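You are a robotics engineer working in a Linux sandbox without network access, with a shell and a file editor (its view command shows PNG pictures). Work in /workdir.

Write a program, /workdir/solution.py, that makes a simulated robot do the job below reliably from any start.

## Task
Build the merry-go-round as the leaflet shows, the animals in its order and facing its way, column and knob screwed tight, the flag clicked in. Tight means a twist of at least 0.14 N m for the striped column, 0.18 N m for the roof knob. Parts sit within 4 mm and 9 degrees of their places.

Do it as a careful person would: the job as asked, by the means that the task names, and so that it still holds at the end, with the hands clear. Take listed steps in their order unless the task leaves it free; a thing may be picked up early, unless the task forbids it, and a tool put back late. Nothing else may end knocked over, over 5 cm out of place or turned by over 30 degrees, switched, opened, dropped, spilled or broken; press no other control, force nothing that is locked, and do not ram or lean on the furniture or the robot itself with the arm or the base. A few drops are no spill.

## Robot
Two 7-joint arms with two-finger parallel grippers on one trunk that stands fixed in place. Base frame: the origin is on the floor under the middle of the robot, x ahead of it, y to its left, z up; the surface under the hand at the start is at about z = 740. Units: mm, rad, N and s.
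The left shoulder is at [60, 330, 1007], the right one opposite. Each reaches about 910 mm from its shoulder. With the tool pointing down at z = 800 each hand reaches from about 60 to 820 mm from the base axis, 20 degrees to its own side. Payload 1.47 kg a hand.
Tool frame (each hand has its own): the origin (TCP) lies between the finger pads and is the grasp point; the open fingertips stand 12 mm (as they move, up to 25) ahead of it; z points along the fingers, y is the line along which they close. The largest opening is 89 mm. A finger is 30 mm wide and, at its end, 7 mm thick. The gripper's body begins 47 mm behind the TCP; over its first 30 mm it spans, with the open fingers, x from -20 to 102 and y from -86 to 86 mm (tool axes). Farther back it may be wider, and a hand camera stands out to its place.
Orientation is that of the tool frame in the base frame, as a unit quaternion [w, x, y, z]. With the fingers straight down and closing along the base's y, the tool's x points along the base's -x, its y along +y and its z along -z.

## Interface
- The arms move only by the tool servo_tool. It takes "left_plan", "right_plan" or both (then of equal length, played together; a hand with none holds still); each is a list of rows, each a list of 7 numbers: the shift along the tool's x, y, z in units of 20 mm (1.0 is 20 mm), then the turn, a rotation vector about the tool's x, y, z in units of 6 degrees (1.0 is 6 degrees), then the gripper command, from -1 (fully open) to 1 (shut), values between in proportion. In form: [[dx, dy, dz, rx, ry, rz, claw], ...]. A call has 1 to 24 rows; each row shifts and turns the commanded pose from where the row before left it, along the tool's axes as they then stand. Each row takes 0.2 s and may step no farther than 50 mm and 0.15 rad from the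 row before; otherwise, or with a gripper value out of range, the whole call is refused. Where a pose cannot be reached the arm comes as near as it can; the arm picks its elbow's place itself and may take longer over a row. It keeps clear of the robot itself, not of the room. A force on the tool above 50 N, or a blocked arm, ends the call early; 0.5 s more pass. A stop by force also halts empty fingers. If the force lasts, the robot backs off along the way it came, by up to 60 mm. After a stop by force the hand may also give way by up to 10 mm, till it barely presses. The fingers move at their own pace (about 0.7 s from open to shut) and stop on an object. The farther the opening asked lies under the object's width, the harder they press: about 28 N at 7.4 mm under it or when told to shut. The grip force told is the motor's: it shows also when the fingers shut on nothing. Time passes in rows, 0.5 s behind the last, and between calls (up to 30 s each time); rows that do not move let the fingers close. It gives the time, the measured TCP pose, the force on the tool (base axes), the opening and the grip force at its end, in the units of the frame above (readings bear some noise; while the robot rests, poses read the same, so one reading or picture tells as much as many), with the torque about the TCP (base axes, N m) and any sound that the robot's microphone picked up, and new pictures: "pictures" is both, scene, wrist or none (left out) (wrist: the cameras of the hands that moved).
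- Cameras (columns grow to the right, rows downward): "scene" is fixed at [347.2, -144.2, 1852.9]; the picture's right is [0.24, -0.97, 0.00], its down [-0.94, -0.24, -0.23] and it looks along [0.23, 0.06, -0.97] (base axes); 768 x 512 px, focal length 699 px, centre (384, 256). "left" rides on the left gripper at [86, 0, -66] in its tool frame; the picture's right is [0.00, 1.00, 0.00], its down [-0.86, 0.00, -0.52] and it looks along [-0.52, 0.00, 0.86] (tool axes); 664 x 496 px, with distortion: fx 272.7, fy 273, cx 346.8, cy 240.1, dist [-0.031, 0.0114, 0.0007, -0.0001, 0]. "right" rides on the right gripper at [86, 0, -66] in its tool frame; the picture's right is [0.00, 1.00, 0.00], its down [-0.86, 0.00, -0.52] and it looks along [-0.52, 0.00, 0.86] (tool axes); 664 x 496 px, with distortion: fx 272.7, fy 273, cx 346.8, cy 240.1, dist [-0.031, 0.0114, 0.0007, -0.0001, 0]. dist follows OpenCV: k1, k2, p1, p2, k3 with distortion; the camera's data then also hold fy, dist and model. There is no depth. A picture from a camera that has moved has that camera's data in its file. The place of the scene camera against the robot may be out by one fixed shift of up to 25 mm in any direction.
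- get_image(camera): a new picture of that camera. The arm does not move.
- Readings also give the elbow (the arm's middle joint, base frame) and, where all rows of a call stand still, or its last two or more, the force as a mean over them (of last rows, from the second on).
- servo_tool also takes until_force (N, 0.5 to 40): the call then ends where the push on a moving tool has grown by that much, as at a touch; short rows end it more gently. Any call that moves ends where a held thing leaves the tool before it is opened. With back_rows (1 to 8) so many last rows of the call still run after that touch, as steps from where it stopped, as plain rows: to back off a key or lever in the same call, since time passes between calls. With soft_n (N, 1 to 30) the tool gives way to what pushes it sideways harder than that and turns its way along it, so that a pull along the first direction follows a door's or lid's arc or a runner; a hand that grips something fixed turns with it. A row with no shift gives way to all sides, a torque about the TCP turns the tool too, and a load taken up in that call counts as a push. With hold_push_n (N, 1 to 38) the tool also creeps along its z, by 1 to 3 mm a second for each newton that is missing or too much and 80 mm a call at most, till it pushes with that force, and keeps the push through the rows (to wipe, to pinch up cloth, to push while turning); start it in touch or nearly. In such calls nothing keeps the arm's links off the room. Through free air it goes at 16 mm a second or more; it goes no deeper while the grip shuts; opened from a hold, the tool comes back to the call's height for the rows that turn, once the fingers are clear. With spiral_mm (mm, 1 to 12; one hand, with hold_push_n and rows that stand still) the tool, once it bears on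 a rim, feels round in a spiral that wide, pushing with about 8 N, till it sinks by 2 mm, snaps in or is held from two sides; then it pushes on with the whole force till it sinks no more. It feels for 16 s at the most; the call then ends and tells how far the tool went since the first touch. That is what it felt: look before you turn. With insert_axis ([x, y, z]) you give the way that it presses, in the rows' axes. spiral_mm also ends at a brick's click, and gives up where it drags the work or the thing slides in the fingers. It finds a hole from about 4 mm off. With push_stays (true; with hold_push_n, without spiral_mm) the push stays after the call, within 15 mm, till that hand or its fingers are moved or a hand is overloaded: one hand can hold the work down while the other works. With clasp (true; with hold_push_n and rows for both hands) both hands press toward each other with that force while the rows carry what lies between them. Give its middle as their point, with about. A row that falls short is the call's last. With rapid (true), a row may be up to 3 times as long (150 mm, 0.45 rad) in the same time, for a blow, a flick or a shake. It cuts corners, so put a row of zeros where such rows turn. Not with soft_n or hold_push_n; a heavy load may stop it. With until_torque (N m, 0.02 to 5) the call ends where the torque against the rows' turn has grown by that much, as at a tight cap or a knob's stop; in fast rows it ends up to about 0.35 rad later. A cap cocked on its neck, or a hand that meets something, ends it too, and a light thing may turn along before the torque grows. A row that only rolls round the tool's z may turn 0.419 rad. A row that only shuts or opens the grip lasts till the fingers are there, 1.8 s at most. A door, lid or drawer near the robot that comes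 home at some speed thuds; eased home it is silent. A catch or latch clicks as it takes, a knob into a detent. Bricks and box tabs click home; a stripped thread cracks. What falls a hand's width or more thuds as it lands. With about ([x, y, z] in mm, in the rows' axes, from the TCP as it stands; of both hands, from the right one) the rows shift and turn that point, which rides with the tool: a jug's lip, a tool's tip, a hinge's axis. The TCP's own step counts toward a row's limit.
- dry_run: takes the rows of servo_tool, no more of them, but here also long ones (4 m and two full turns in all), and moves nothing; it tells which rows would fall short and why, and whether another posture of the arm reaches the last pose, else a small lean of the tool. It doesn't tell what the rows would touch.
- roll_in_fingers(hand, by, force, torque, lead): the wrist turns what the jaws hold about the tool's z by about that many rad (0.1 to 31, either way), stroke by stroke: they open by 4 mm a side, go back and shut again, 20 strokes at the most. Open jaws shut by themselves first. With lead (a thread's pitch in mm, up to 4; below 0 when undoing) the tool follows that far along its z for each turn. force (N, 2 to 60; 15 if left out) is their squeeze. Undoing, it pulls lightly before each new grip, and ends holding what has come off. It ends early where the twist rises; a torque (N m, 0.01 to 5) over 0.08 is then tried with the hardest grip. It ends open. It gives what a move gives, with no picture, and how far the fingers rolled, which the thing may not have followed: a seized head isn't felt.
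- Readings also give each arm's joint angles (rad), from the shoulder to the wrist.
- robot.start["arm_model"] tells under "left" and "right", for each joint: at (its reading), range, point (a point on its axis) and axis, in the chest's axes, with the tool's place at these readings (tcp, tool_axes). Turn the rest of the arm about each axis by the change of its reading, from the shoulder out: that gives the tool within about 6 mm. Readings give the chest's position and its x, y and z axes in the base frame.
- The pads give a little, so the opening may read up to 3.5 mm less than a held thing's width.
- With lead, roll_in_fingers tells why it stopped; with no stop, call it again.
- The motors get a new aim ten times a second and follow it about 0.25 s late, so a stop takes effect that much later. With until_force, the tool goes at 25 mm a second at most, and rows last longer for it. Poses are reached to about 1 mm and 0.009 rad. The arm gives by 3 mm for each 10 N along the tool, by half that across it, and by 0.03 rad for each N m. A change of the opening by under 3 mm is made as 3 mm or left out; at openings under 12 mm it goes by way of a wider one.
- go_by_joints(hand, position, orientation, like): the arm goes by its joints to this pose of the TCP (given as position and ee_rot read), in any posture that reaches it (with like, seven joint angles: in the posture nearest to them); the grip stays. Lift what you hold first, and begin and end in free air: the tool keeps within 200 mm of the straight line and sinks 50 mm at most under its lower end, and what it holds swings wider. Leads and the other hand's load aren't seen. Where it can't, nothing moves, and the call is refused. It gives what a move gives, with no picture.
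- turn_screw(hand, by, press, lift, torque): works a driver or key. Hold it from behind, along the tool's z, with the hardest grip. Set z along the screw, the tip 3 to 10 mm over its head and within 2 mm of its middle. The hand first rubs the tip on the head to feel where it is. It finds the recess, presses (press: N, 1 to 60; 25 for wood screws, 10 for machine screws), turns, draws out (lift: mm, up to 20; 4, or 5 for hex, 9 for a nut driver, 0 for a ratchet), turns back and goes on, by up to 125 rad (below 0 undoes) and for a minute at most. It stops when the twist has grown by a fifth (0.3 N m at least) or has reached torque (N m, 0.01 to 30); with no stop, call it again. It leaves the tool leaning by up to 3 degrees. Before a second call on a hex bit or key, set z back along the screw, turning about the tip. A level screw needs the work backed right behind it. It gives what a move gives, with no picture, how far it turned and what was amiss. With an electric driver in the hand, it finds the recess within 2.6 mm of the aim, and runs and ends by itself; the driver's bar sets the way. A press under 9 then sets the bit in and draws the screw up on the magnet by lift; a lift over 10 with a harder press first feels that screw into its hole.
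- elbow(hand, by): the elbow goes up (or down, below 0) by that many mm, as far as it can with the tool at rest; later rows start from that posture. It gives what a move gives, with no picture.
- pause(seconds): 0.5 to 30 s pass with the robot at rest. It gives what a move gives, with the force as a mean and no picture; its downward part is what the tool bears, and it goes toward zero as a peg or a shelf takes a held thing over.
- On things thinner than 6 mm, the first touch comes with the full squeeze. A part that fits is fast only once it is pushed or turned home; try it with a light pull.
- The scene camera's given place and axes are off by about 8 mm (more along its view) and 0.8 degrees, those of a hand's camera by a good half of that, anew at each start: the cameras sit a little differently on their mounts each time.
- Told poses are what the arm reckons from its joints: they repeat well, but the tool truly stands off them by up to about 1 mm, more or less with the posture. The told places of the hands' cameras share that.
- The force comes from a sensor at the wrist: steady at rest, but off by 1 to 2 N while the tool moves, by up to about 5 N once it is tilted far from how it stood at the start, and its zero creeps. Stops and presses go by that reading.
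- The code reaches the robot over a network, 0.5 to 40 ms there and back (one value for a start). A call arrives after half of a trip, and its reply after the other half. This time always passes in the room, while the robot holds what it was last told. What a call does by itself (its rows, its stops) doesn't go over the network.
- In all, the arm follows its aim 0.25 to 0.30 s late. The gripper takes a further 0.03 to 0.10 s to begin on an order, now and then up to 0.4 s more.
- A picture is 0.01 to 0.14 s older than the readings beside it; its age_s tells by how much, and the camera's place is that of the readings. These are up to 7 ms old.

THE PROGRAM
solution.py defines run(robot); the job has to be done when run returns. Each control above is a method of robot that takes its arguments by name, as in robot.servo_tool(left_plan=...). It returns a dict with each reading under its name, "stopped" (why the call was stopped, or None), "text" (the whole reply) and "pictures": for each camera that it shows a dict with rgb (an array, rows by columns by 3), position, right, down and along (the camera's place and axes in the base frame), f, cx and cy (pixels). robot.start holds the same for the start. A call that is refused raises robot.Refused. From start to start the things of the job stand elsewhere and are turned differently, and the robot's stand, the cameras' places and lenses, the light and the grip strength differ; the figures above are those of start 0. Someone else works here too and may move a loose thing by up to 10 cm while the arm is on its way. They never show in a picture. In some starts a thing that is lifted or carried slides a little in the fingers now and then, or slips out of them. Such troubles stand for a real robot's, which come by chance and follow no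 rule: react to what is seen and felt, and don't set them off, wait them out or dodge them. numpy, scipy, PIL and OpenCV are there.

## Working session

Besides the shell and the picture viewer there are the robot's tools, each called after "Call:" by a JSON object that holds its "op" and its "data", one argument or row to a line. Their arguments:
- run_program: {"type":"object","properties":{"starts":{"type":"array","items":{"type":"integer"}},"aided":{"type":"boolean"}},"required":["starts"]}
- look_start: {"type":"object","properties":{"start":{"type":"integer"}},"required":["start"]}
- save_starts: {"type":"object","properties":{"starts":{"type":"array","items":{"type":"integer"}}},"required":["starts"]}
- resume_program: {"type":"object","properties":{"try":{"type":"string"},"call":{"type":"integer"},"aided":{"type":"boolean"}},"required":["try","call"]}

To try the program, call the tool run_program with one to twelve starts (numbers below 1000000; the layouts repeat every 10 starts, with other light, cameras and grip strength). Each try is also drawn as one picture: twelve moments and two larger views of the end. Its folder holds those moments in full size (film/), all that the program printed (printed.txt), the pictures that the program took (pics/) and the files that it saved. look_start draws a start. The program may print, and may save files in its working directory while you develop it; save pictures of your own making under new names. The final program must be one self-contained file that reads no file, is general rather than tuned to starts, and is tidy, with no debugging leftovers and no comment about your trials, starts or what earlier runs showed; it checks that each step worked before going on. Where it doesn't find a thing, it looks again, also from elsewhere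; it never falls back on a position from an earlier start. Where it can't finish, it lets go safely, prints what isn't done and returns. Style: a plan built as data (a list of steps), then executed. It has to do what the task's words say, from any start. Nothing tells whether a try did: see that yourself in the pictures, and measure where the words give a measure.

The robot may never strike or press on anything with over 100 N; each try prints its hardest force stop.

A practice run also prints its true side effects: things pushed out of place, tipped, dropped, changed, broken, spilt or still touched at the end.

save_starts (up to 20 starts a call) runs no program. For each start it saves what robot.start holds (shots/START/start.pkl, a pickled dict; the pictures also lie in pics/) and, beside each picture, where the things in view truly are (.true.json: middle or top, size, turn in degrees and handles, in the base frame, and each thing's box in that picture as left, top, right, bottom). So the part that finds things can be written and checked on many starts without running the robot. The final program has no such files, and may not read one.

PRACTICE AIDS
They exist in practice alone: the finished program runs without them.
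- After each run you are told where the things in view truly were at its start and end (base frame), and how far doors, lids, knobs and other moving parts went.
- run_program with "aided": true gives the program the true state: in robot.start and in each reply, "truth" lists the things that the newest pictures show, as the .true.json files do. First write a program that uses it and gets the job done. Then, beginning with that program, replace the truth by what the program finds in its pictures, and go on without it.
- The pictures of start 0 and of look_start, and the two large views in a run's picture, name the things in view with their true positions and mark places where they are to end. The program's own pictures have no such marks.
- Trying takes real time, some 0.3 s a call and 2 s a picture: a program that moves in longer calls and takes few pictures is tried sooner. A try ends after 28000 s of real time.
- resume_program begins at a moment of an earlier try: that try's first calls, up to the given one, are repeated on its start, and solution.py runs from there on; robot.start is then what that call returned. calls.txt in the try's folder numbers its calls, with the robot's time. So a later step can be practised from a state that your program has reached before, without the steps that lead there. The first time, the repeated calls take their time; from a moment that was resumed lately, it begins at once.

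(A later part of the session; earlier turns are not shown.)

View /workdir/tmp/a.png

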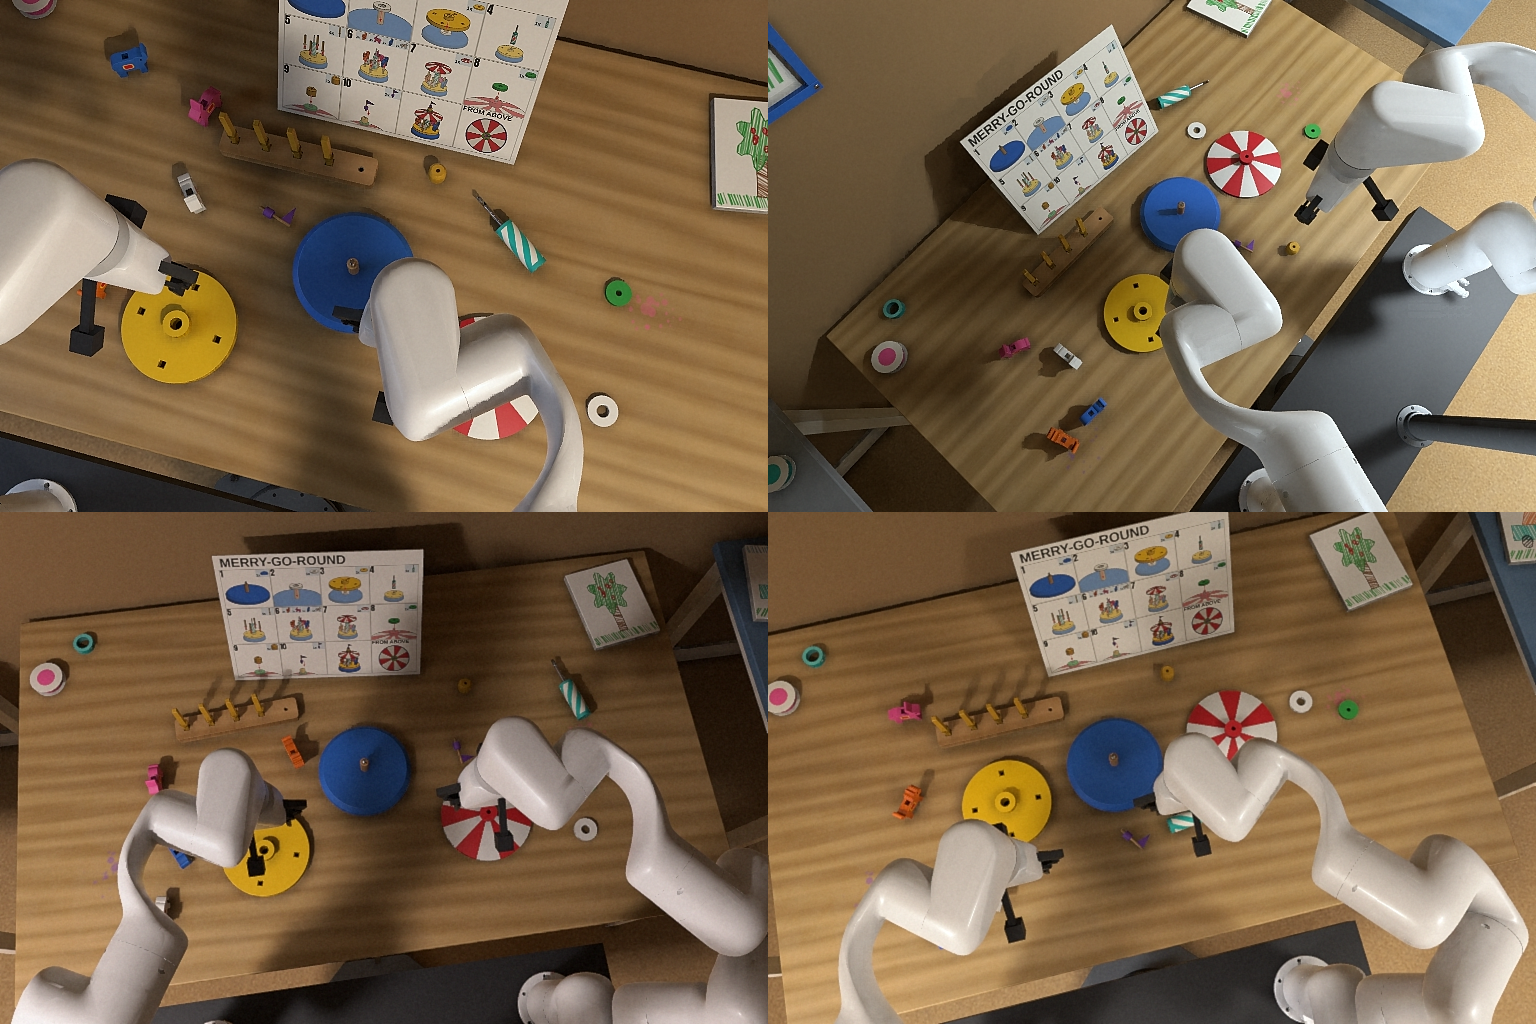

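View /workdir/tmp/b.png

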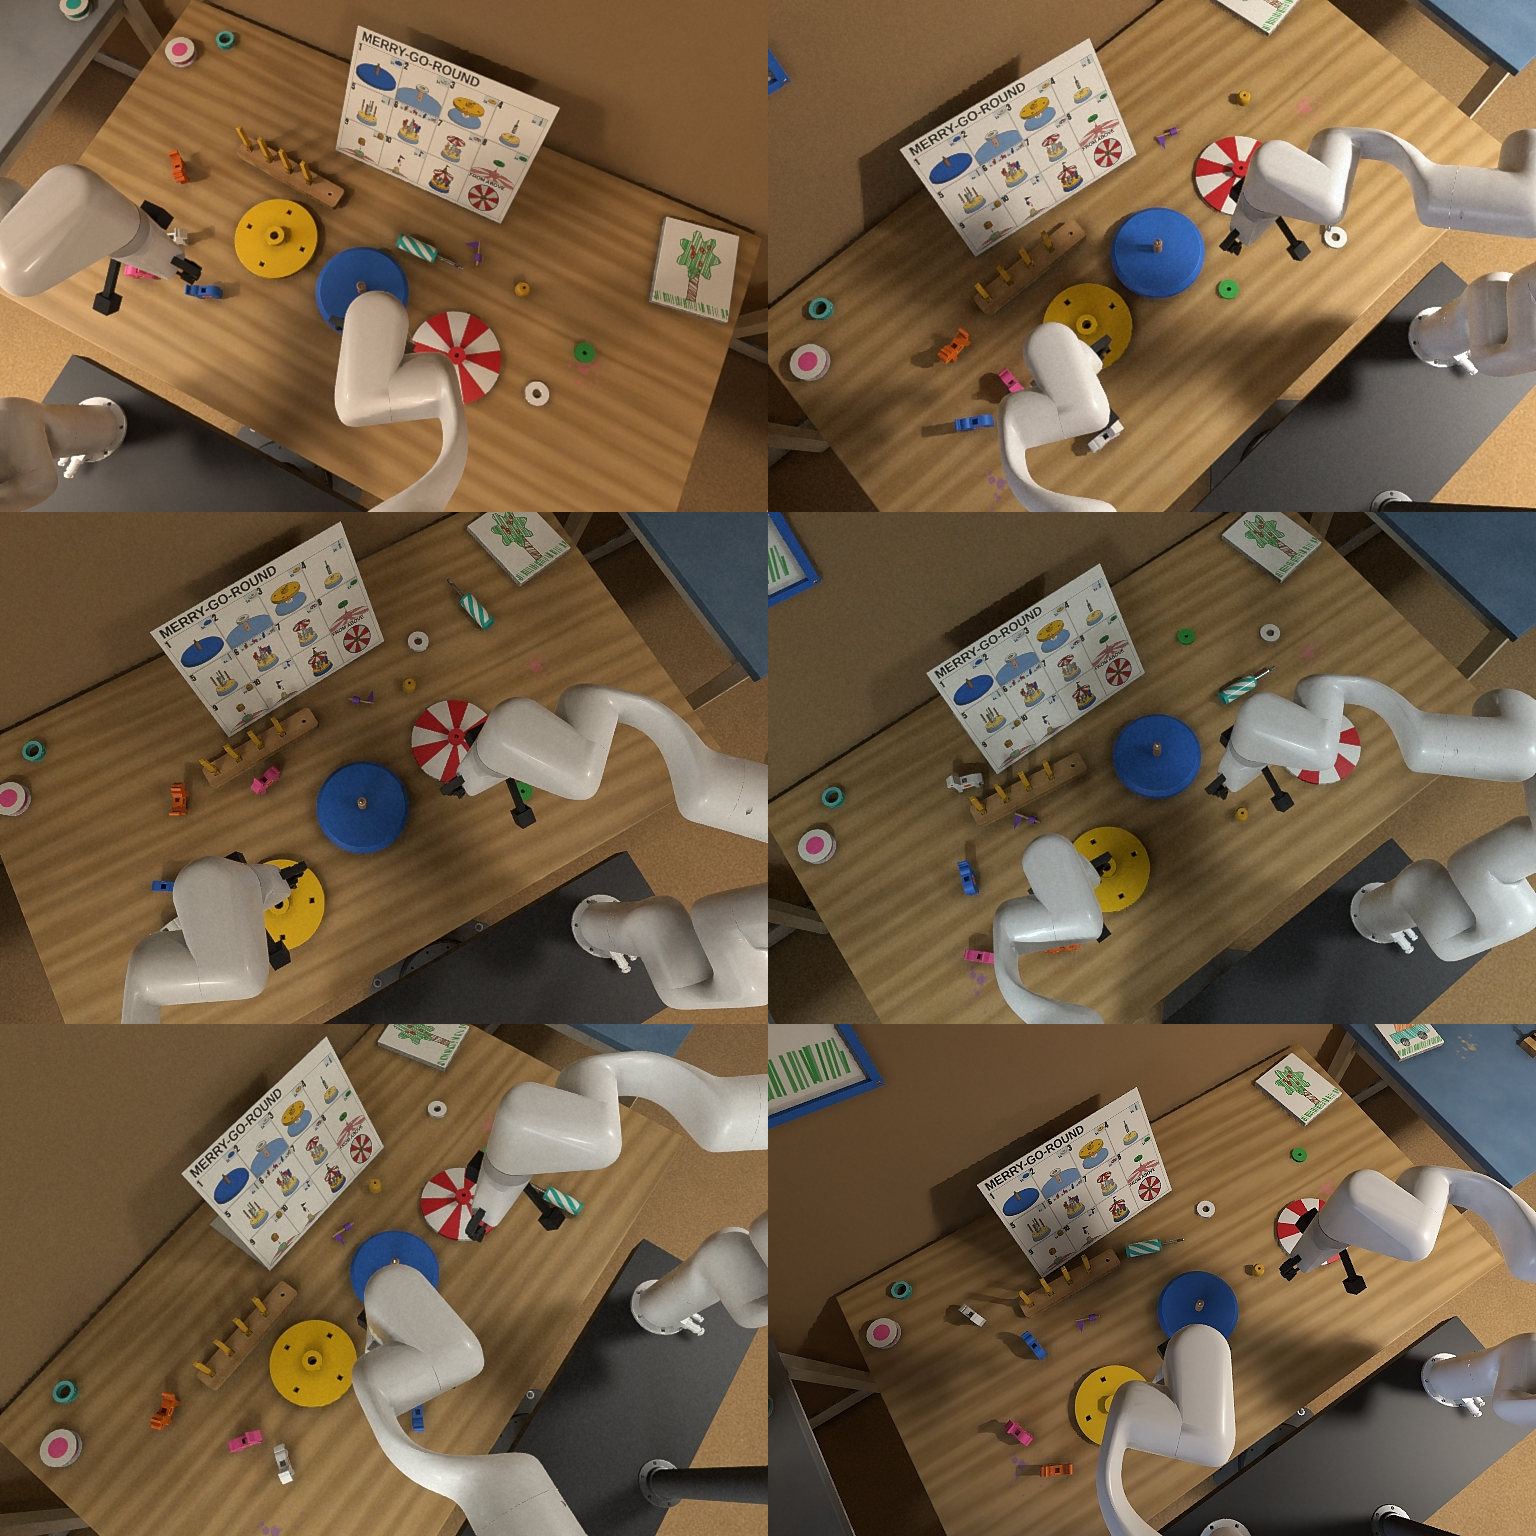

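```bash
cd /workdir; cat > tmp/u.py <<'E'
import json,pickle,numpy as np,cv2
def start(s): return pickle.load(open(f'/workdir/shots/{s}/start.pkl','rb'))
def ray(p,u,v):
    K=np.array([[p['f'],0,p['cx']],[0,p.get('fy',p['f']),p['cy']],[0,0,1]])
    n=cv2.undistortPoints(np.array([[[u,v]]],float),K,np.array(p.get('dist',np.zeros(5)),float))[0,0]
    d=np.array(p['right'])*n[0]+np.array(p['down'])*n[1]+np.array(p['along'])
    return np.array(p['position']),d/np.linalg.norm(d)
def onz(p,u,v,z):
    o,d=ray(p,u,v); return o+d*(z-o[2])/d[2]
def tri(rays):
    A=np.zeros((3,3));b=np.zeros(3)
    for o,d in rays:
        M=np.eye(3)-np.outer(d,d);A+=M;b+=M@o
    return np.linalg.solve(A,b)
E
cd tmp; python3 -c "
from u import *
p=start(2)['pictures']['scene']
for uv in [(233,168),(420,162)]: print(onz(p,*uv,740))
p0=start(0)['pictures']['scene']
for uv in [(277,110),(514,163)]: print(onz(p0,*uv,740))
p5=start(5)['pictures']['scene']
for uv in [(976-768,256),(1137-768,155)]: print(onz(p5,*uv,740))
print(tri([ray(p,212,44),ray(p5,900-768,148)]),tri([ray(p,423,37),ray(p5,1090-768,38)]))
print(tri([ray(p,233,168),ray(p5,976-768,256)]),tri([ray(p,420,162),ray(p5,1137-768,155)]))
im=cv2.imread('../shots/0/pics/000_scene.png')[0:180,260:580]
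cv2.imwrite('a.png',cv2.resize(im,None,fx=4,fy=4,interpolation=cv2.INTER_CUBIC))
"
```

```text
[840.37616386 234.71951183 740.        ]
[ 797.93299953 -187.27104731  740.        ]
[812.2919504  162.59085119 740.        ]
[ 816.52757461 -253.03514994  740.        ]
[834.83744037 281.50096368 740.        ]
[ 773.55127655 -131.28931723  740.        ]
[1108.96083501  247.95301583  818.15017458] [1023.1153782  -218.43583064  859.32281176]
[930.59399116 272.85717303 531.90542528] [ 863.81344981 -201.21996847  549.4190272 ]
```

View /workdir/tmp/a.png

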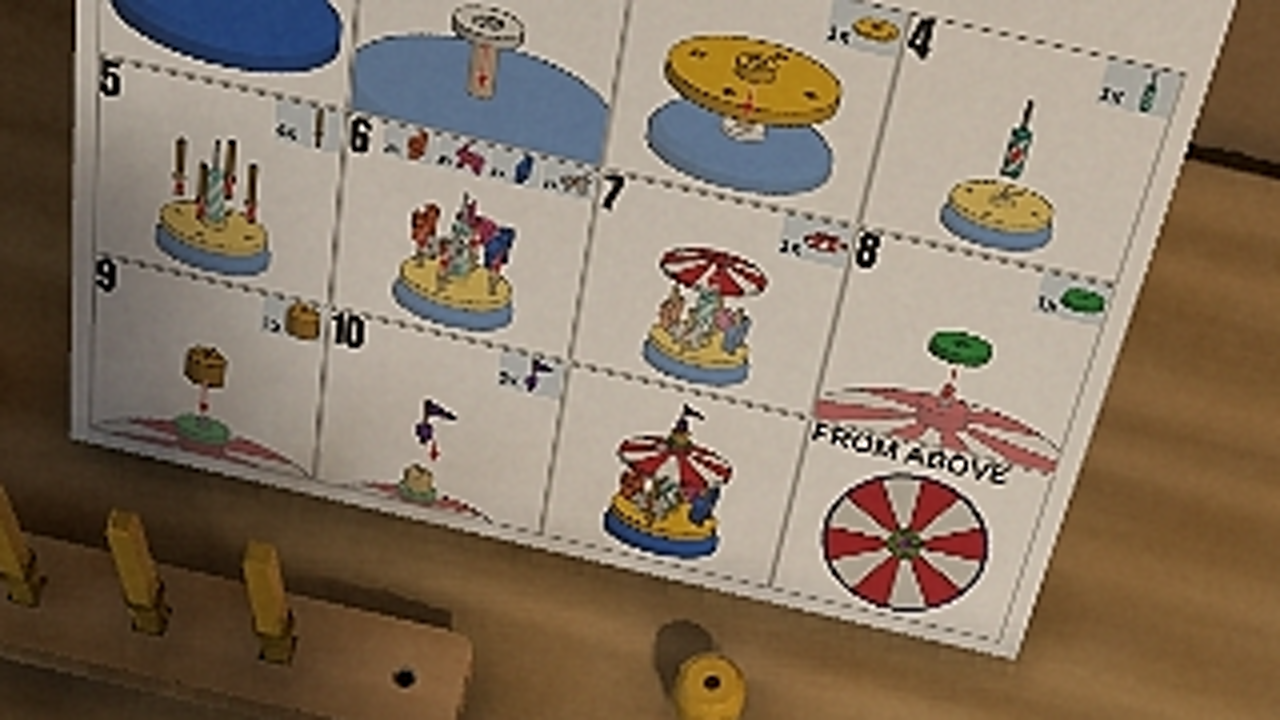

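```bash
cd /workdir/tmp; python3 -c "
from u import *
S=start(0)['pictures']
print(tri([ray(S['scene'],514,163),ray(S['right'],287,358)]))
print(tri([ray(S['scene'],277,110),ray(S['left'],343,336)]))
print(tri([ray(S['scene'],486,135),ray(S['right'],318,385),ray(S['left'],160,358)]))
print(tri([ray(S['scene'],448,18),ray(S['left'],195,477)]))
print(tri([ray(S['scene'],374,65),ray(S['left'],257,405),ray(S['right'],440,442)]))
"
mkdir -p /workdir/dev; cat > /workdir/dev/lib0.py <<'E'
import math, time, pickle
import numpy as np, cv2
from scipy.spatial.transform import Rotation as Rot

def qmat(q): return Rot.from_quat([q[1],q[2],q[3],q[0]]).as_matrix()
def matq(R):
    q=Rot.from_matrix(R).as_quat(); return [float(q[3]),float(q[0]),float(q[1]),float(q[2])]
def rz(a): return Rot.from_rotvec([0,0,a]).as_matrix()
def ry(a): return Rot.from_rotvec([0,a,0]).as_matrix()
def rx(a): return Rot.from_rotvec([a,0,0]).as_matrix()
DOWN=np.diag([-1.,1,-1])
rad=math.radians
class Bot:
    def __init__(s,robot):
        s.r=robot; s.last=robot.start; s.claw={'left':-1,'right':-1}; s.n=0
    def pose(s,h): return np.array(s.last[h+'_position'],float), qmat(s.last[h+'_ee_rot'])
    def rows(s,h,p,R,claw=None,step=45,rstep=0.14,frm=None):
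        p0,R0=frm or s.pose(h)
        if claw is None: claw=s.claw[h]
        rv=Rot.from_matrix(R0.T@R).as_rotvec(); d=np.array(p,float)-p0
        n=max(1,math.ceil(np.linalg.norm(d)/step),math.ceil(np.linalg.norm(rv)/rstep))
        out=[]
        for i in range(n):
            Ri=R0@Rot.from_rotvec(rv*i/n).as_matrix()
            out.append([*map(float,Ri.T@d/n/20),*map(float,rv/n/rad(6)),claw])
        return out
    def servo(s,h,rows,**k):
        s.last=s.r.servo_tool(**{h+'_plan':rows},**k); s.claw[h]=rows[-1][6]
        if s.last['stopped']: print('stopped',s.last['stopped'])
        return s.last
    def move(s,h,p,R=None,claw=None,step=45,**k):
        if R is None: R=s.pose(h)[1]
        rows=s.rows(h,p,R,claw,step)
        for i in range(0,len(rows),24): s.servo(h,rows[i:i+24],**k)
        q,Q=s.pose(h)
        print(h,'to',np.round(p,1),'err',np.round(q-p,1),np.round(Rot.from_matrix(Q@R.T).as_rotvec(),3),'F',s.last[h+'_contact_force'],'gap',s.last[h+'_finger_gap'])
        return s.last
    def pic(s,cam,name=None):
        r=s.r.get_image(camera=cam); p=r['pictures'][cam]
        if name:
            pickle.dump(p,open(name+'.pkl','wb')); cv2.imwrite(name+'.png',p['rgb'][...,::-1])
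        return p
    def look(s,h,target,dist,R,name=None):
        cam=np.array(target)-dist*R@np.array([-0.5175,0,0.8556])
        s.move(h,cam-R@np.array([86,0,-66.]),R)
        return s.pic(h,name)
E
cd /workdir; cat dev/lib0.py > solution.py; cat >> solution.py <<'E'
def run(robot):
    b=Bot(robot)
    b.move('right',[400,-400,1050],DOWN)
    print(b.last['text'])
    R=ry(rad(-20))@DOWN
    b.look('left',[910,-45,840],330,R,'all')
    print(b.last['text'])
    b.look('left',[905,10,840],170,R,'p6')
    print(b.last['text'])
    b.look('left',[850,-90,785],190,ry(rad(-10))@DOWN,'p11')
    print(b.last['text'])
E
```

```text
[ 813.28420613 -256.13152988  745.43421412]
[810.2840733  162.00390686 746.10129007]
[ 825.10132056 -197.82676103  793.08681228]
[927.42531162 -92.59747047 946.30189197]
[868.83650574   4.63582096 861.54864364]
```

```bash
cd /workdir; cat dev/lib0.py > solution.py; cat >> solution.py <<'E'
def run(robot):
    b=Bot(robot)
    b.move('right',[400,-400,1050],DOWN)
    print(b.last['text'])
    R=ry(rad(-30))@DOWN
    b.look('left',[885,-45,880],300,R,'all')
    print(b.last['text'])
    b.look('left',[869,5,861],150,R,'p6')
    print(b.last['text'])
    b.look('left',[869,-95,861],160,R,'p7')
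    b.look('left',[826,-95,790],190,ry(rad(-15))@DOWN,'p11')
    print(b.last['text'])
    b.look('left',[915,50,940],180,R,'p2')
    b.look('left',[915,-130,940],180,R,'p3')
E
```

```text
(no output)
```

Call:
{"op": "run_program", "data": {
  "starts": [0]
}}

```text
start 0: the program ran to its end; ended at 10 s after 13 calls; force stops 0; side effects: none; picture: runs/003_start0/film.png
truly, at the start (base frame, mm): merry-go-round base middle [553.0, -40.0, 783.0], turned -96.0 degrees; bearing ring middle [435.0, -475.0, 744.0], turned 82.0 degrees; round platform middle [399.0, 209.0, 756.0], turned -96.0 degrees; square pole middle [723.0, 213.0, 805.0], turned -89.0 degrees; wooden pony middle [611.0, 254.0, 773.0], turned -140.0 degrees; square pole middle [723.0, 158.0, 805.0], turned -89.0 degrees; wooden elephant middle [816.0, 430.0, 770.0], turned -61.0 degrees; square pole middle [724.0, 103.0, 805.0], turned -89.0 degrees; wooden rabbit middle [768.0, 279.0, 774.0], turned 164.0 degrees; square pole middle [724.0, 48.0, 805.0], turned -89.0 degrees; wooden lion middle [438.0, 352.0, 768.0], turned -11.0 degrees; striped roof middle [441.0, -286.0, 763.0], turned 84.0 degrees; crown ring middle [626.0, -467.0, 744.0], turned 79.0 degrees; striped column middle [681.0, -269.0, 756.0], turned 53.0 degrees; roof knob middle [753.0, -132.0, 753.0], turned -80.0 degrees; peg flag middle [625.0, 109.0, 745.0], turned -18.0 degrees
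truly, at the end (base frame, mm): merry-go-round base middle [553.0, -40.0, 783.0], turned -96.0 degrees; bearing ring middle [435.0, -475.0, 744.0], turned 82.0 degrees; round platform middle [399.0, 209.0, 756.0], turned -96.0 degrees; square pole middle [723.0, 213.0, 805.0], turned -89.0 degrees; wooden pony middle [611.0, 254.0, 773.0], turned -140.0 degrees; square pole middle [723.0, 158.0, 805.0], turned -89.0 degrees; wooden elephant middle [816.0, 430.0, 770.0], turned -61.0 degrees; square pole middle [724.0, 103.0, 805.0], turned -89.0 degrees; wooden rabbit middle [768.0, 279.0, 774.0], turned 164.0 degrees; square pole middle [724.0, 48.0, 805.0], turned -89.0 degrees; striped roof middle [441.0, -286.0, 763.0], turned 84.0 degrees; crown ring middle [626.0, -467.0, 744.0], turned 79.0 degrees; striped column middle [681.0, -269.0, 756.0], turned 53.0 degrees; roof knob middle [753.0, -132.0, 753.0], turned -80.0 degrees; peg flag middle [625.0, 109.0, 745.0], turned -18.0 degrees; merry-go-round leaflet middle [898.0, -45.0, 873.0], turned -90.0 degrees
n about the tool's z of: [0.698, -5.934]
chest position: [-0.3, 0.0, 1007.0]
chest axes: [[1.0, -0.0001, 0.0001], [0.0001, 1.0, -0.0001], [-0.0001, 0.0001, 1.0]]
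left to [845.1   5.  919.2] err [-44.6 -17.4  33.4] [-0.002 -0.002 -0.007] F [0.0, 0.1, 0.3] gap 88.7
time: 6.3
left_position: [800.5, -12.4, 952.6]
left_ee_rot: [0.26, 0.003, 0.966, -0.002]
left_contact_force: [0.0, 0.1, 0.3]
left_torque: [0.0, 0.03, -0.01]
left_finger_gap: 88.7
left_grasp_force: 0.1
left_joint angles: [0.522, 1.194, -0.143, 0.412, -0.119, 1.073, -2.615]
left_elbow: [316.1, 191.1, 1066.8]
left hand out of reach, approached as far as the arm can: row 3 (row 3: the arm is stretched; short by 20.0 mm and 0.0 rad)
right_position: [401.3, -398.9, 1050.5]
right_ee_rot: [0.0, 0.001, 1.0, 0.0]
right_contact_force: [0.1, -0.2, -0.1]
right_torque: [0.03, 0.01, 0.0]
right_finger_gap: 88.7
right_grasp_force: 0.0
right_joint angles: [1.038, -0.824, -0.846, 2.189, -0.583, 1.573, -2.759]
right_elbow: [-2.9, -515.1, 1232.0]
left joints allow a turn about the tool's z of: [0.349, -5.76]
chest position: [-0.1, 0.1, 1007.0]
chest axes: [[1.0, 0.0001, -0.0001], [-0.0001, 1.0, 0.0], [0.0001, 0.0, 1.0]]
left to [836.3 -95.  924. ] err [-35.8  80.7  28. ] [-0.004 -0.005 -0.007] F [-0.4, -0.5, 0.4] gap 88.7
left to [789.1 -95.  880.1] err [10.6 79.6 70.3] [-0.005 -0.266 -0.007] F [-0.2, -0.2, 0.2] gap 88.7
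time: 8.2
left_position: [799.7, -15.4, 950.4]
left_ee_rot: [0.261, 0.003, 0.965, -0.003]
left_contact_force: [-0.2, -0.2, 0.2]
left_torque: [0.03, -0.01, 0.01]
left_finger_gap: 88.7
left_grasp_force: 0.0
left_joint angles: [0.534, 1.169, -0.166, 0.464, -0.103, 1.042, -2.611]
left_elbow: [314.0, 190.0, 1074.0]
left hand out of reach, approached as far as the arm can: row 1 (row 1: the arm is stretched; short by 35.0 mm and 0.087 rad)
right_position: [401.1, -399.1, 1050.6]
right_ee_rot: [0.0, 0.001, 1.0, 0.0]
right_contact_force: [0.1, 0.1, 0.0]
right_torque: [-0.01, 0.02, 0.01]
right_finger_gap: 88.7
right_grasp_force: 0.1
right_joint angles: [1.038, -0.824, -0.846, 2.189, -0.583, 1.573, -2.759]
right_elbow: [-2.9, -515.1, 1232.0]
left joints allow a turn about the tool's z of: [0.524, -5.76]
chest position: [-0.2, 0.0, 1007.0]
chest axes: [[1.0, 0.0, 0.0], [0.0, 1.0, 0.0], [0.0, 0.0, 1.0]]
left to [ 864.8   50.  1012.6] err [-63.9 -64.  -61.6] [-0.003 -0.005 -0.005] F [0.0, -0.3, 0.5] gap 88.7
left to [ 864.8 -130.  1012.6] err [-64.8 114.9 -61.2] [-0.005 -0.005 -0.005] F [-0.4, -0.3, 0.2] gap 88.7
```

```bash
cd /workdir; ls -R runs/003_start0 | head -60; cat runs/003_start0/calls.txt; cd runs/003_start0; python3 -c "
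import cv2
im=cv2.imread('all.png')[::-1,::-1]; cv2.imwrite('/workdir/tmp/a.png',cv2.resize(im,None,fx=2,fy=2,interpolation=cv2.INTER_CUBIC))
im=cv2.imread('p6.png')[::-1,::-1]; cv2.imwrite('/workdir/tmp/b.png',cv2.resize(im,None,fx=2,fy=2,interpolation=cv2.INTER_CUBIC))
"
```

```text
runs/003_start0:
all.pkl
all.png
calls.txt
film
film.png
p11.pkl
p11.png
p2.pkl
p2.png
p3.pkl
p3.png
p6.pkl
p6.png
p7.pkl
p7.png
pics
printed.txt
solution.py

runs/003_start0/film:
00_0s.png
01_0s.png
02_5s.png
03_5s.png
04_5s.png
05_5s.png
06_10s.png
07_10s.png
08_10s.png
09_10s.png
10_10s.png
11_10s.png

runs/003_start0/pics:
000_left.json
000_left.png
000_right.json
000_right.png
000_scene.json
000_scene.png
004_left.json
004_left.png
006_left.json
006_left.png
008_left.json
008_left.png
010_left.json
010_left.png
012_left.json
012_left.png
015_left.json
015_left.png
1 2.6 s servo_tool
2 5.0 s servo_tool
3 5.0 s get_image
4 6.3 s servo_tool
5 6.3 s get_image
6 7.1 s servo_tool
7 7.1 s get_image
8 8.2 s servo_tool
9 8.2 s get_image
10 9.2 s servo_tool
11 9.3 s get_image
12 10.2 s servo_tool
13 10.2 s get_image
```

View /workdir/tmp/b.png

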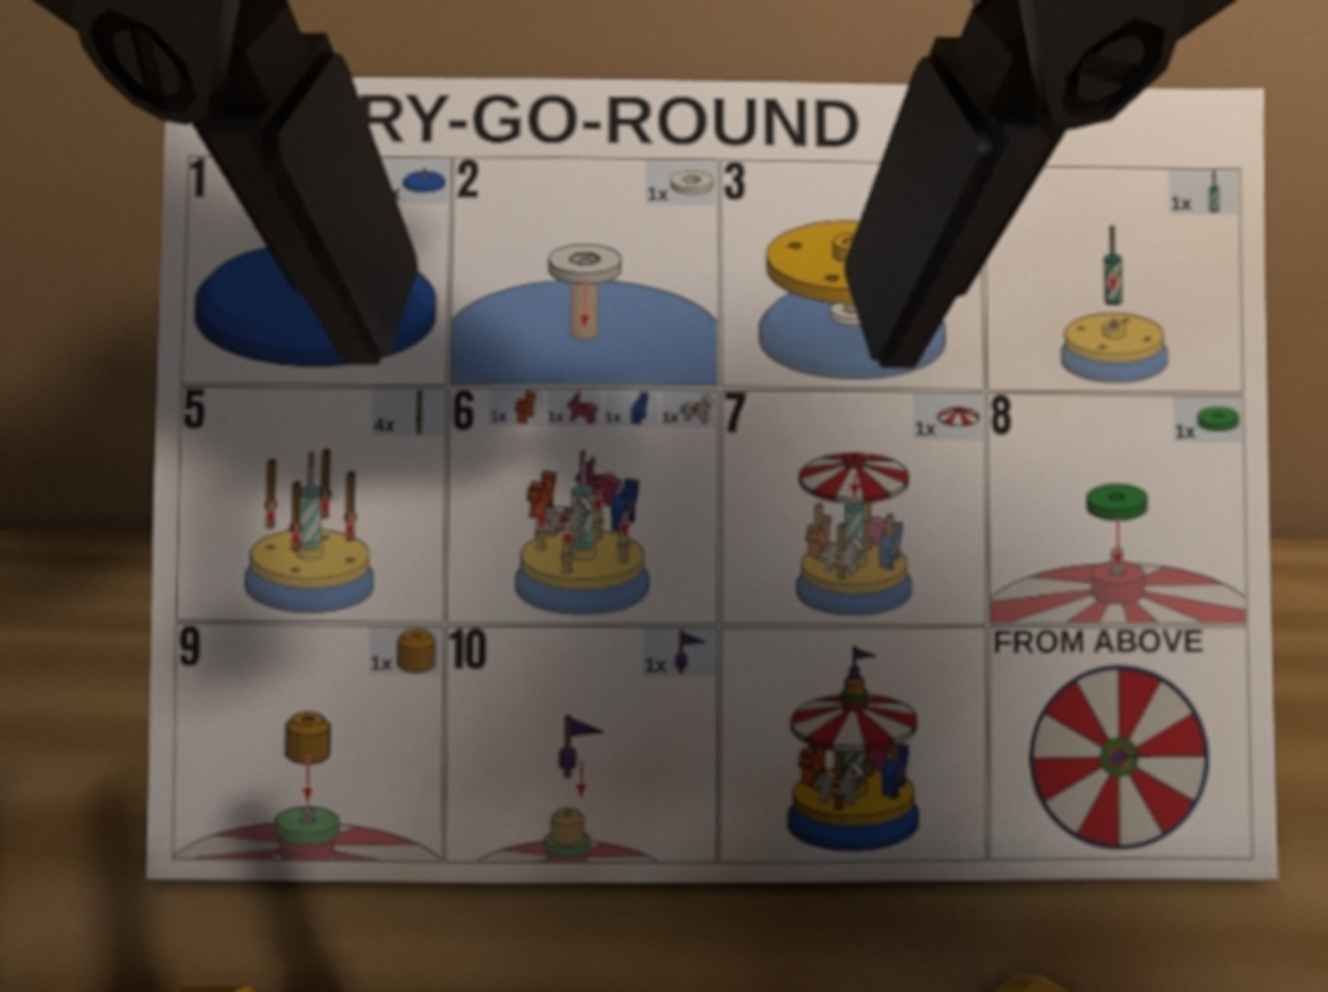

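```bash
cd /workdir; cat >> dev/lib0.py <<'E'
def yawR(psi,tilt=0,az=0):
    """tool down, camera towards psi (deg); leaned by tilt so that the fingers point towards azimuth az"""
    R=rz(rad(psi+180))@DOWN
    return rz(rad(az))@ry(rad(-tilt))@rz(rad(-az))@R
def gobj(b,h,p,R,like=None):
    k={'like':like} if like else {}
    try:
        b.last=b.r.go_by_joints(hand=h,position=[float(x) for x in p],orientation=matq(R),**k)
        print('gbj',h,np.round(p),b.last[h+'_position'],b.last[h+'_joint angles'],b.last['time'],b.last['stopped'])
    except b.r.Refused as e: print('refused',e)
E
cat dev/lib0.py > solution.py; cat >> solution.py <<'E'
def run(robot):
    b=Bot(robot)
    b.move('right',[400,-400,1050],DOWN)
    b.move('left',[550,150,1050],yawR(270))
    b.move('left',[550,150,1050],yawR(0))
    print(b.last['text'])
    b.move('left',[650,50,1000],yawR(0,60))
    R=yawR(0,75,-10)
    b.look('left',[869,5,865],135,R,'p6')
    print(b.last['text'])
    b.look('left',[869,-95,865],140,R,'p7')
    b.move('left',[760,-50,950],yawR(0,50,-10))
    b.look('left',[826,-95,790],150,yawR(0,55,-20),'p11')
    print(b.last['text'])
    b.move('left',[700,0,1000],yawR(0,50,-10))
    b.move('left',[550,150,1000],yawR(0))
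    for name,t,psi,dist in [('pony',[611,254,775],-20,170),('plat',[399,209,760],-20,170),('lion',[438,352,770],0,160),('flag',[625,109,745],-60,150),('base',[553,-40,790],-40,190)]:
        b.move('left',b.pose('left')[0]*[1,1,0]+[0,0,930])
        R=yawR(psi)
        b.move('left',[t[0],t[1],930],R)
        b.look('left',t,dist+20,R,name)
    b.move('left',b.pose('left')[0]*[1,1,0]+[0,0,1000])
    b.move('left',[400,400,1000],yawR(0))
    b.move('right',[500,-300,1000],yawR(90))
    b.move('right',[500,-300,1000],yawR(0))
    for name,t,psi,dist in [('roof',[441,-286,770],0,170),('bring',[435,-475,745],0,150),('crown',[626,-467,745],0,150),('col',[681,-269,756],-30,160),('knob',[753,-132,755],100,150)]:
        b.move('right',b.pose('right')[0]*[1,1,0]+[0,0,900])
        R=yawR(psi)
        b.move('right',[t[0],t[1],900],R)
        b.look('right',t,dist,R,name)
    b.pic('scene','scene')
E
```

```text
(no output)
```

Call:
{"op": "run_program", "data": {
  "starts": [0]
}}

```text
start 0: the program ran to its end; ended at 78 s after 58 calls; force stops 0; side effects: none; picture: runs/004_start0/film.png
truly, at the start (base frame, mm): merry-go-round base middle [553.0, -40.0, 783.0], turned -96.0 degrees; bearing ring middle [435.0, -475.0, 744.0], turned 82.0 degrees; round platform middle [399.0, 209.0, 756.0], turned -96.0 degrees; square pole middle [723.0, 213.0, 805.0], turned -89.0 degrees; wooden pony middle [611.0, 254.0, 773.0], turned -140.0 degrees; square pole middle [723.0, 158.0, 805.0], turned -89.0 degrees; wooden elephant middle [816.0, 430.0, 770.0], turned -61.0 degrees; square pole middle [724.0, 103.0, 805.0], turned -89.0 degrees; wooden rabbit middle [768.0, 279.0, 774.0], turned 164.0 degrees; square pole middle [724.0, 48.0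, 805.0], turned -89.0 degrees; wooden lion middle [438.0, 352.0, 768.0], turned -11.0 degrees; striped roof middle [441.0, -286.0, 763.0], turned 84.0 degrees; crown ring middle [626.0, -467.0, 744.0], turned 79.0 degrees; striped column middle [681.0, -269.0, 756.0], turned 53.0 degrees; roof knob middle [753.0, -132.0, 753.0], turned -80.0 degrees; peg flag middle [625.0, 109.0, 745.0], turned -18.0 degrees
truly, at the end (base frame, mm): merry-go-round base middle [553.0, -40.0, 783.0], turned -96.0 degrees; bearing ring middle [435.0, -475.0, 744.0], turned 82.0 degrees; round platform middle [399.0, 209.0, 756.0], turned -96.0 degrees; square pole middle [723.0, 213.0, 805.0], turned -89.0 degrees; wooden pony middle [611.0, 254.0, 773.0], turned -140.0 degrees; square pole middle [723.0, 158.0, 805.0], turned -89.0 degrees; wooden elephant middle [816.0, 430.0, 770.0], turned -61.0 degrees; square pole middle [724.0, 103.0, 805.0], turned -89.0 degrees; wooden rabbit middle [768.0, 279.0, 774.0], turned 164.0 degrees; square pole middle [730.0, 53.0, 805.0], turned -89.0 degrees; wooden lion middle [438.0, 352.0, 768.0], turned -11.0 degrees; striped roof middle [441.0, -286.0, 763.0], turned 84.0 degrees; crown ring middle [626.0, -467.0, 744.0], turned 79.0 degrees; striped column middle [681.0, -269.0, 756.0], turned 53.0 degrees; roof knob middle [753.0, -132.0, 753.0], turned -80.0 degrees; peg flag middle [625.0, 109.0, 745.0], turned -18.0 degrees
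0.3] gap 88.7
left to [445.1 352.2 930. ] err [-0.6 -0.4  0. ] [ 0.    -0.006 -0.002] F [-0.4, -0.2, 0.8] gap 88.7
left to [625 109 930] err [ 0.4  1.3 -0.2] [0.001 0.002 0.002] F [-0.7, -0.1, 0.0] gap 88.7
left to [626.  107.3 824.5] err [-0.2 -0.8 -0.2] [0.001 0.002 0.002] F [-0.4, 0.1, 0.4] gap 88.7
left to [625.8 106.5 930. ] err [ 0.6  0.8 -0.8] [0. 0. 0.] F [-0.3, 0.2, 0.2] gap 88.7
left to [553 -40 930] err [-0.2 -1.  -1. ] [-0.003  0.003 -0.006] F [-0.4, -0.4, 0.2] gap 88.7
left to [570.4 -54.6 903.7] err [-0.3  0.6  0.8] [-0.003 -0.008  0.005] F [-0.3, -0.1, 0.5] gap 88.7
left to [ 570.1  -54.  1000. ] err [0.3 0.1 0.8] [0.003 0.001 0.   ] F [-0.5, -0.3, 0.4] gap 88.7
left to [ 400  400 1000] err [-0.3 -0.1  0. ] [0.002 0.002 0.   ] F [-0.2, 0.0, 0.2] gap 88.7
right to [ 500 -300 1000] err [-0.5 -0.6  0. ] [-0.004 -0.001  0.006] F [0.0, 0.0, 0.2] gap 88.7
right to [ 500 -300 1000] err [-0.9  0.  -0.1] [ 0.002 -0.002 -0.008] F [0.3, -0.2, 0.1] gap 88.7
right to [ 499.1 -300.   900. ] err [ 0.   0.  -0.4] [0.    0.002 0.002] F [0.2, 0.1, 0.1] gap 88.7
right to [ 441 -286  900] err [-0.1  0.2  0.4] [-0.    -0.002  0.004] F [-0.3, 0.3, -0.1] gap 88.7
right to [ 443.  -286.   849.5] err [-0.3 -0.4 -0.2] [ 0.002 -0.     0.004] F [0.0, 0.1, 0.0] gap 88.7
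right to [ 442.7 -286.4  900. ] err [-0.2  0.3  0.1] [ 0.    -0.002 -0.   ] F [0.1, 0.1, -0.2] gap 88.7
right to [ 435 -475  900] err [-0.5  0.2 -0.1] [ 0.002 -0.    -0.002] F [0.3, 0.4, 0.1] gap 88.7
right to [ 426.6 -475.   807.3] err [-0.4 -0.4  0.5] [ 0.     0.006 -0.002] F [0.2, 0.1, 0.2] gap 88.7
right to [ 426.2 -475.4  900. ] err [-0.1  0.4 -0.6] [-0.002 -0.004  0.   ] F [-0.1, -0.2, -0.2] gap 88.7
right to [ 626 -467  900] err [ 0.6  0.1 -1.1] [-0.002  0.006 -0.002] F [0.1, -0.1, -0.2] gap 88.7
right to [ 617.6 -467.   807.3] err [-0.4 -0.7  0.8] [-0.    -0.004  0.   ] F [-0.1, -0.1, 0.3] gap 88.7
right to [ 617.2 -467.7  900. ] err [ 0.  -0.1 -0.7] [ 0.    -0.002  0.   ] F [0.1, -0.3, -0.2] gap 88.7
right to [ 681 -269  900] err [0.1 0.5 0.3] [ 0.001  0.004 -0.005] F [-0.1, -0.2, 0.2] gap 88.7
right to [ 678.2 -267.4  826.9] err [0.8 0.1 0.9] [ 0.001 -0.002  0.006] F [0.4, -0.1, 0.1] gap 88.7
right to [ 679.  -267.3  900. ] err [0.1 0.  0.1] [-0.002 -0.001 -0.002] F [0.2, 0.0, -0.6] gap 88.7
right to [ 753 -132  900] err [ -8.6 -12.5  -0.7] [ 0.005  0.003 -0.2  ] F [0.3, -0.2, 0.0] gap 88.7
right to [ 754.5 -140.2  817.3] err [-0.7 -0.2 -0.2] [-0.005 -0.003  0.007] F [0.3, -0.2, -0.2] gap 88.7
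```

```bash
cd /workdir; cat > tmp/m.py <<'E'
#!/usr/bin/env python3
"""montage: m.py out cols scale [flip] files... ; file may be path:x0,y0,x1,y1"""
import sys,cv2,numpy as np
out,cols,sc=sys.argv[1],int(sys.argv[2]),float(sys.argv[3])
ims=[]
for a in sys.argv[4:]:
    f,*c=a.split(':'); im=cv2.imread(f)
    if im is None: print('missing',f); continue
    if c and c[0]:
        x0,y0,x1,y1=map(int,c[0].split(',')); im=im[y0:y1,x0:x1]
    if len(c)>1 and 'f' in c[1]: im=im[::-1,::-1]
    im=cv2.resize(np.ascontiguousarray(im),None,fx=sc,fy=sc,interpolation=cv2.INTER_CUBIC if sc>=1 else cv2.INTER_AREA)
    if len(c)>1 and 'g' in c[1]: im=(255*(im/255.)**0.6).astype(np.uint8)
    cv2.putText(im,f.split('/')[-1][:-4],(4,14),0,0.5,(255,255,0),1)
    ims.append(im)
H=max(i.shape[0] for i in ims);W=max(i.shape[1] for i in ims)
ims=[cv2.copyMakeBorder(i,0,H-i.shape[0],0,W-i.shape[1],0) for i in ims]
while len(ims)%cols: ims.append(np.zeros_like(ims[0]))
cv2.imwrite(out,np.vstack([np.hstack(ims[i:i+cols]) for i in range(0,len(ims),cols)]))
E
chmod +x tmp/m.py; cd runs/004_start0; grep -v '^right_\|chest' printed.txt | head -50 | cut -c1-200; ../../tmp/m.py ../../tmp/a.png 2 3 p6.png:230,130,470,370:g p7.png:230,130,470,370:g p11.png:230,130,470,370:g; ../../tmp/m.py ../../tmp/b.png 3 1 pony.png:100,0,600,450 plat.png:100,0,600,450 lion.png:100,0,600,450 flag.png:100,0,600,450 base.png:100,0,600,450 roof.png:100,0,600,450 bring.png:100,0,600,450 col.png:100,0,600,450 knob.png:100,0,600,450
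```

```text
right to [ 400 -400 1050] err [0.5 0.5 0.3] [ 0.     0.    -0.002] F [0.0, 0.1, -0.1] gap 88.7
left to [ 550  150 1050] err [0.2 0.1 0.3] [0.    0.006 0.003] F [-0.1, -0.1, 0.2] gap 88.7
left to [ 550  150 1050] err [-0.1  0.3  0.6] [ 0.002 -0.006 -0.002] F [-0.3, -0.2, 0.6] gap 88.7
time: 8.7
left_position: [549.9, 150.3, 1050.6]
left_ee_rot: [-0.001, 1.0, -0.001, 0.003]
left_contact_force: [-0.3, -0.2, 0.6]
left_torque: [0.02, -0.05, 0.0]
left_finger_gap: 88.7
left_grasp_force: 0.0
left_joint angles: [0.632, 0.148, -0.304, 1.63, 0.04, 1.365, 0.321]
left_elbow: [144.0, 288.0, 1289.2]
left joints allow a turn about the tool's z of: [3.316, -2.793]
left to [ 650   50 1000] err [-0.3 -0.3  0.4] [-0.004  0.004 -0.   ] F [-0.5, -0.7, 0.6] gap 88.7
left to [817.4  11.3 862.5] err [2.4 1.6 6.3] [0.005 0.002 0.006] F [0.5, -0.1, 7.7] gap 88.7
time: 12.6
left_position: [819.8, 12.9, 868.8]
left_ee_rot: [0.102, 0.794, 0.001, 0.599]
left_contact_force: [0.5, -0.1, 7.7]
left_torque: [0.31, 0.61, 0.0]
left_finger_gap: 88.7
left_grasp_force: 0.0
left_joint angles: [0.431, 0.984, -0.024, 1.185, -2.494, 0.396, 2.787]
left_elbow: [309.1, 216.9, 1126.1]
left joints allow a turn about the tool's z of: [6.283, -1.396]
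left to [814.  -87.7 866. ] err [-1.7 -0.7 -5.5] [ 0.    -0.007 -0.001] F [-0.2, -0.3, 0.2] gap 88.7
left to [760 -50 950] err [-0.1  0.8 -0.5] [-0.003 -0.005 -0.006] F [-0.3, -0.5, 0.7] gap 88.7
left to [772.8 -78.7 819.3] err [0.6 0.3 2.8] [ 0.002  0.007 -0.   ] F [-0.2, -0.6, 0.2] gap 88.7
time: 17.5
left_position: [773.4, -78.4, 822.1]
left_ee_rot: [0.157, 0.889, 0.0, 0.431]
left_contact_force: [-0.2, -0.6, 0.2]
left_torque: [0.07, -0.01, 0.07]
left_finger_gap: 88.7
left_grasp_force: 0.1
left_joint angles: [0.403, 1.1, 0.098, 1.08, -1.534, 0.129, 1.869]
left_elbow: [320.0, 214.0, 1092.8]
left joints allow a turn about the tool's z of: [4.887, -3.316]
left to [ 700    0 1000] err [-0.8  0.1 -0.5] [-0.005 -0.001  0.004] F [-0.2, -0.1, 0.5] gap 88.7
left to [ 550  150 1000] err [ 0.4 -0.1 -2.9] [-0.002  0.    -0.004] F [-0.3, -0.3, 0.2] gap 88.7
left to [550.4 149.9 930. ] err [0.1 0.2 0.4] [0. 0. 0.] F [-0.3, 0.1, 0.7] gap 88.7
left to [611 254 930] err [-0.9 -1.1  0.7] [ 0.008 -0.001  0.003] F [-0.5, -0.4, 0.2] gap 88.7
left to [622.6 249.8 871.6] err [-0.1  1.7  0.6] [-0.002 -0.002  0.003] F [-0.5, -0.2, 0.4] gap 88.7
left to [622.5 251.5 930. ] err [-0.4 -0.5 -0.9] [-0.004  0.003 -0.002] F [-0.1, -0.1, 0.1] gap 88.7
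left to [399 209 930] err [0.1 0.6 0.4] [ 0.006 -0.001 -0.005] F [-0.1, 0.0, -0.1] gap 88.7
left to [410.6 204.8 856.6] err [ 0.1 -0.5 -0.3] [-0.002  0.     0.003] F [-0.3, -0.1, 0.5] gap 88.7
left to [410.7 204.3 930. ] err [-0.2 -0.2  0. ] [-0.001 -0.004  0.   ] F [0.1, -0.1, 0.3] gap 88.7
left to [438 352 930] err [ 0.3  0.6 -0.5] [-0.006  0.004 -0.002] F [-0.5, -0.6, 0.4] gap 88.7
left to [445.2 352.  858. ] err [-0.   0.2  0.7] [0.006 0.004 0.002] F [-0.3, -0.1, 0.3] gap 88.7
left to [445.1 352.2 930. ] err [-0.6 -0.4  0. ] [ 0.    -0.006 -0.002] F [-0.4, -0.2, 0.8] gap 88.7
```

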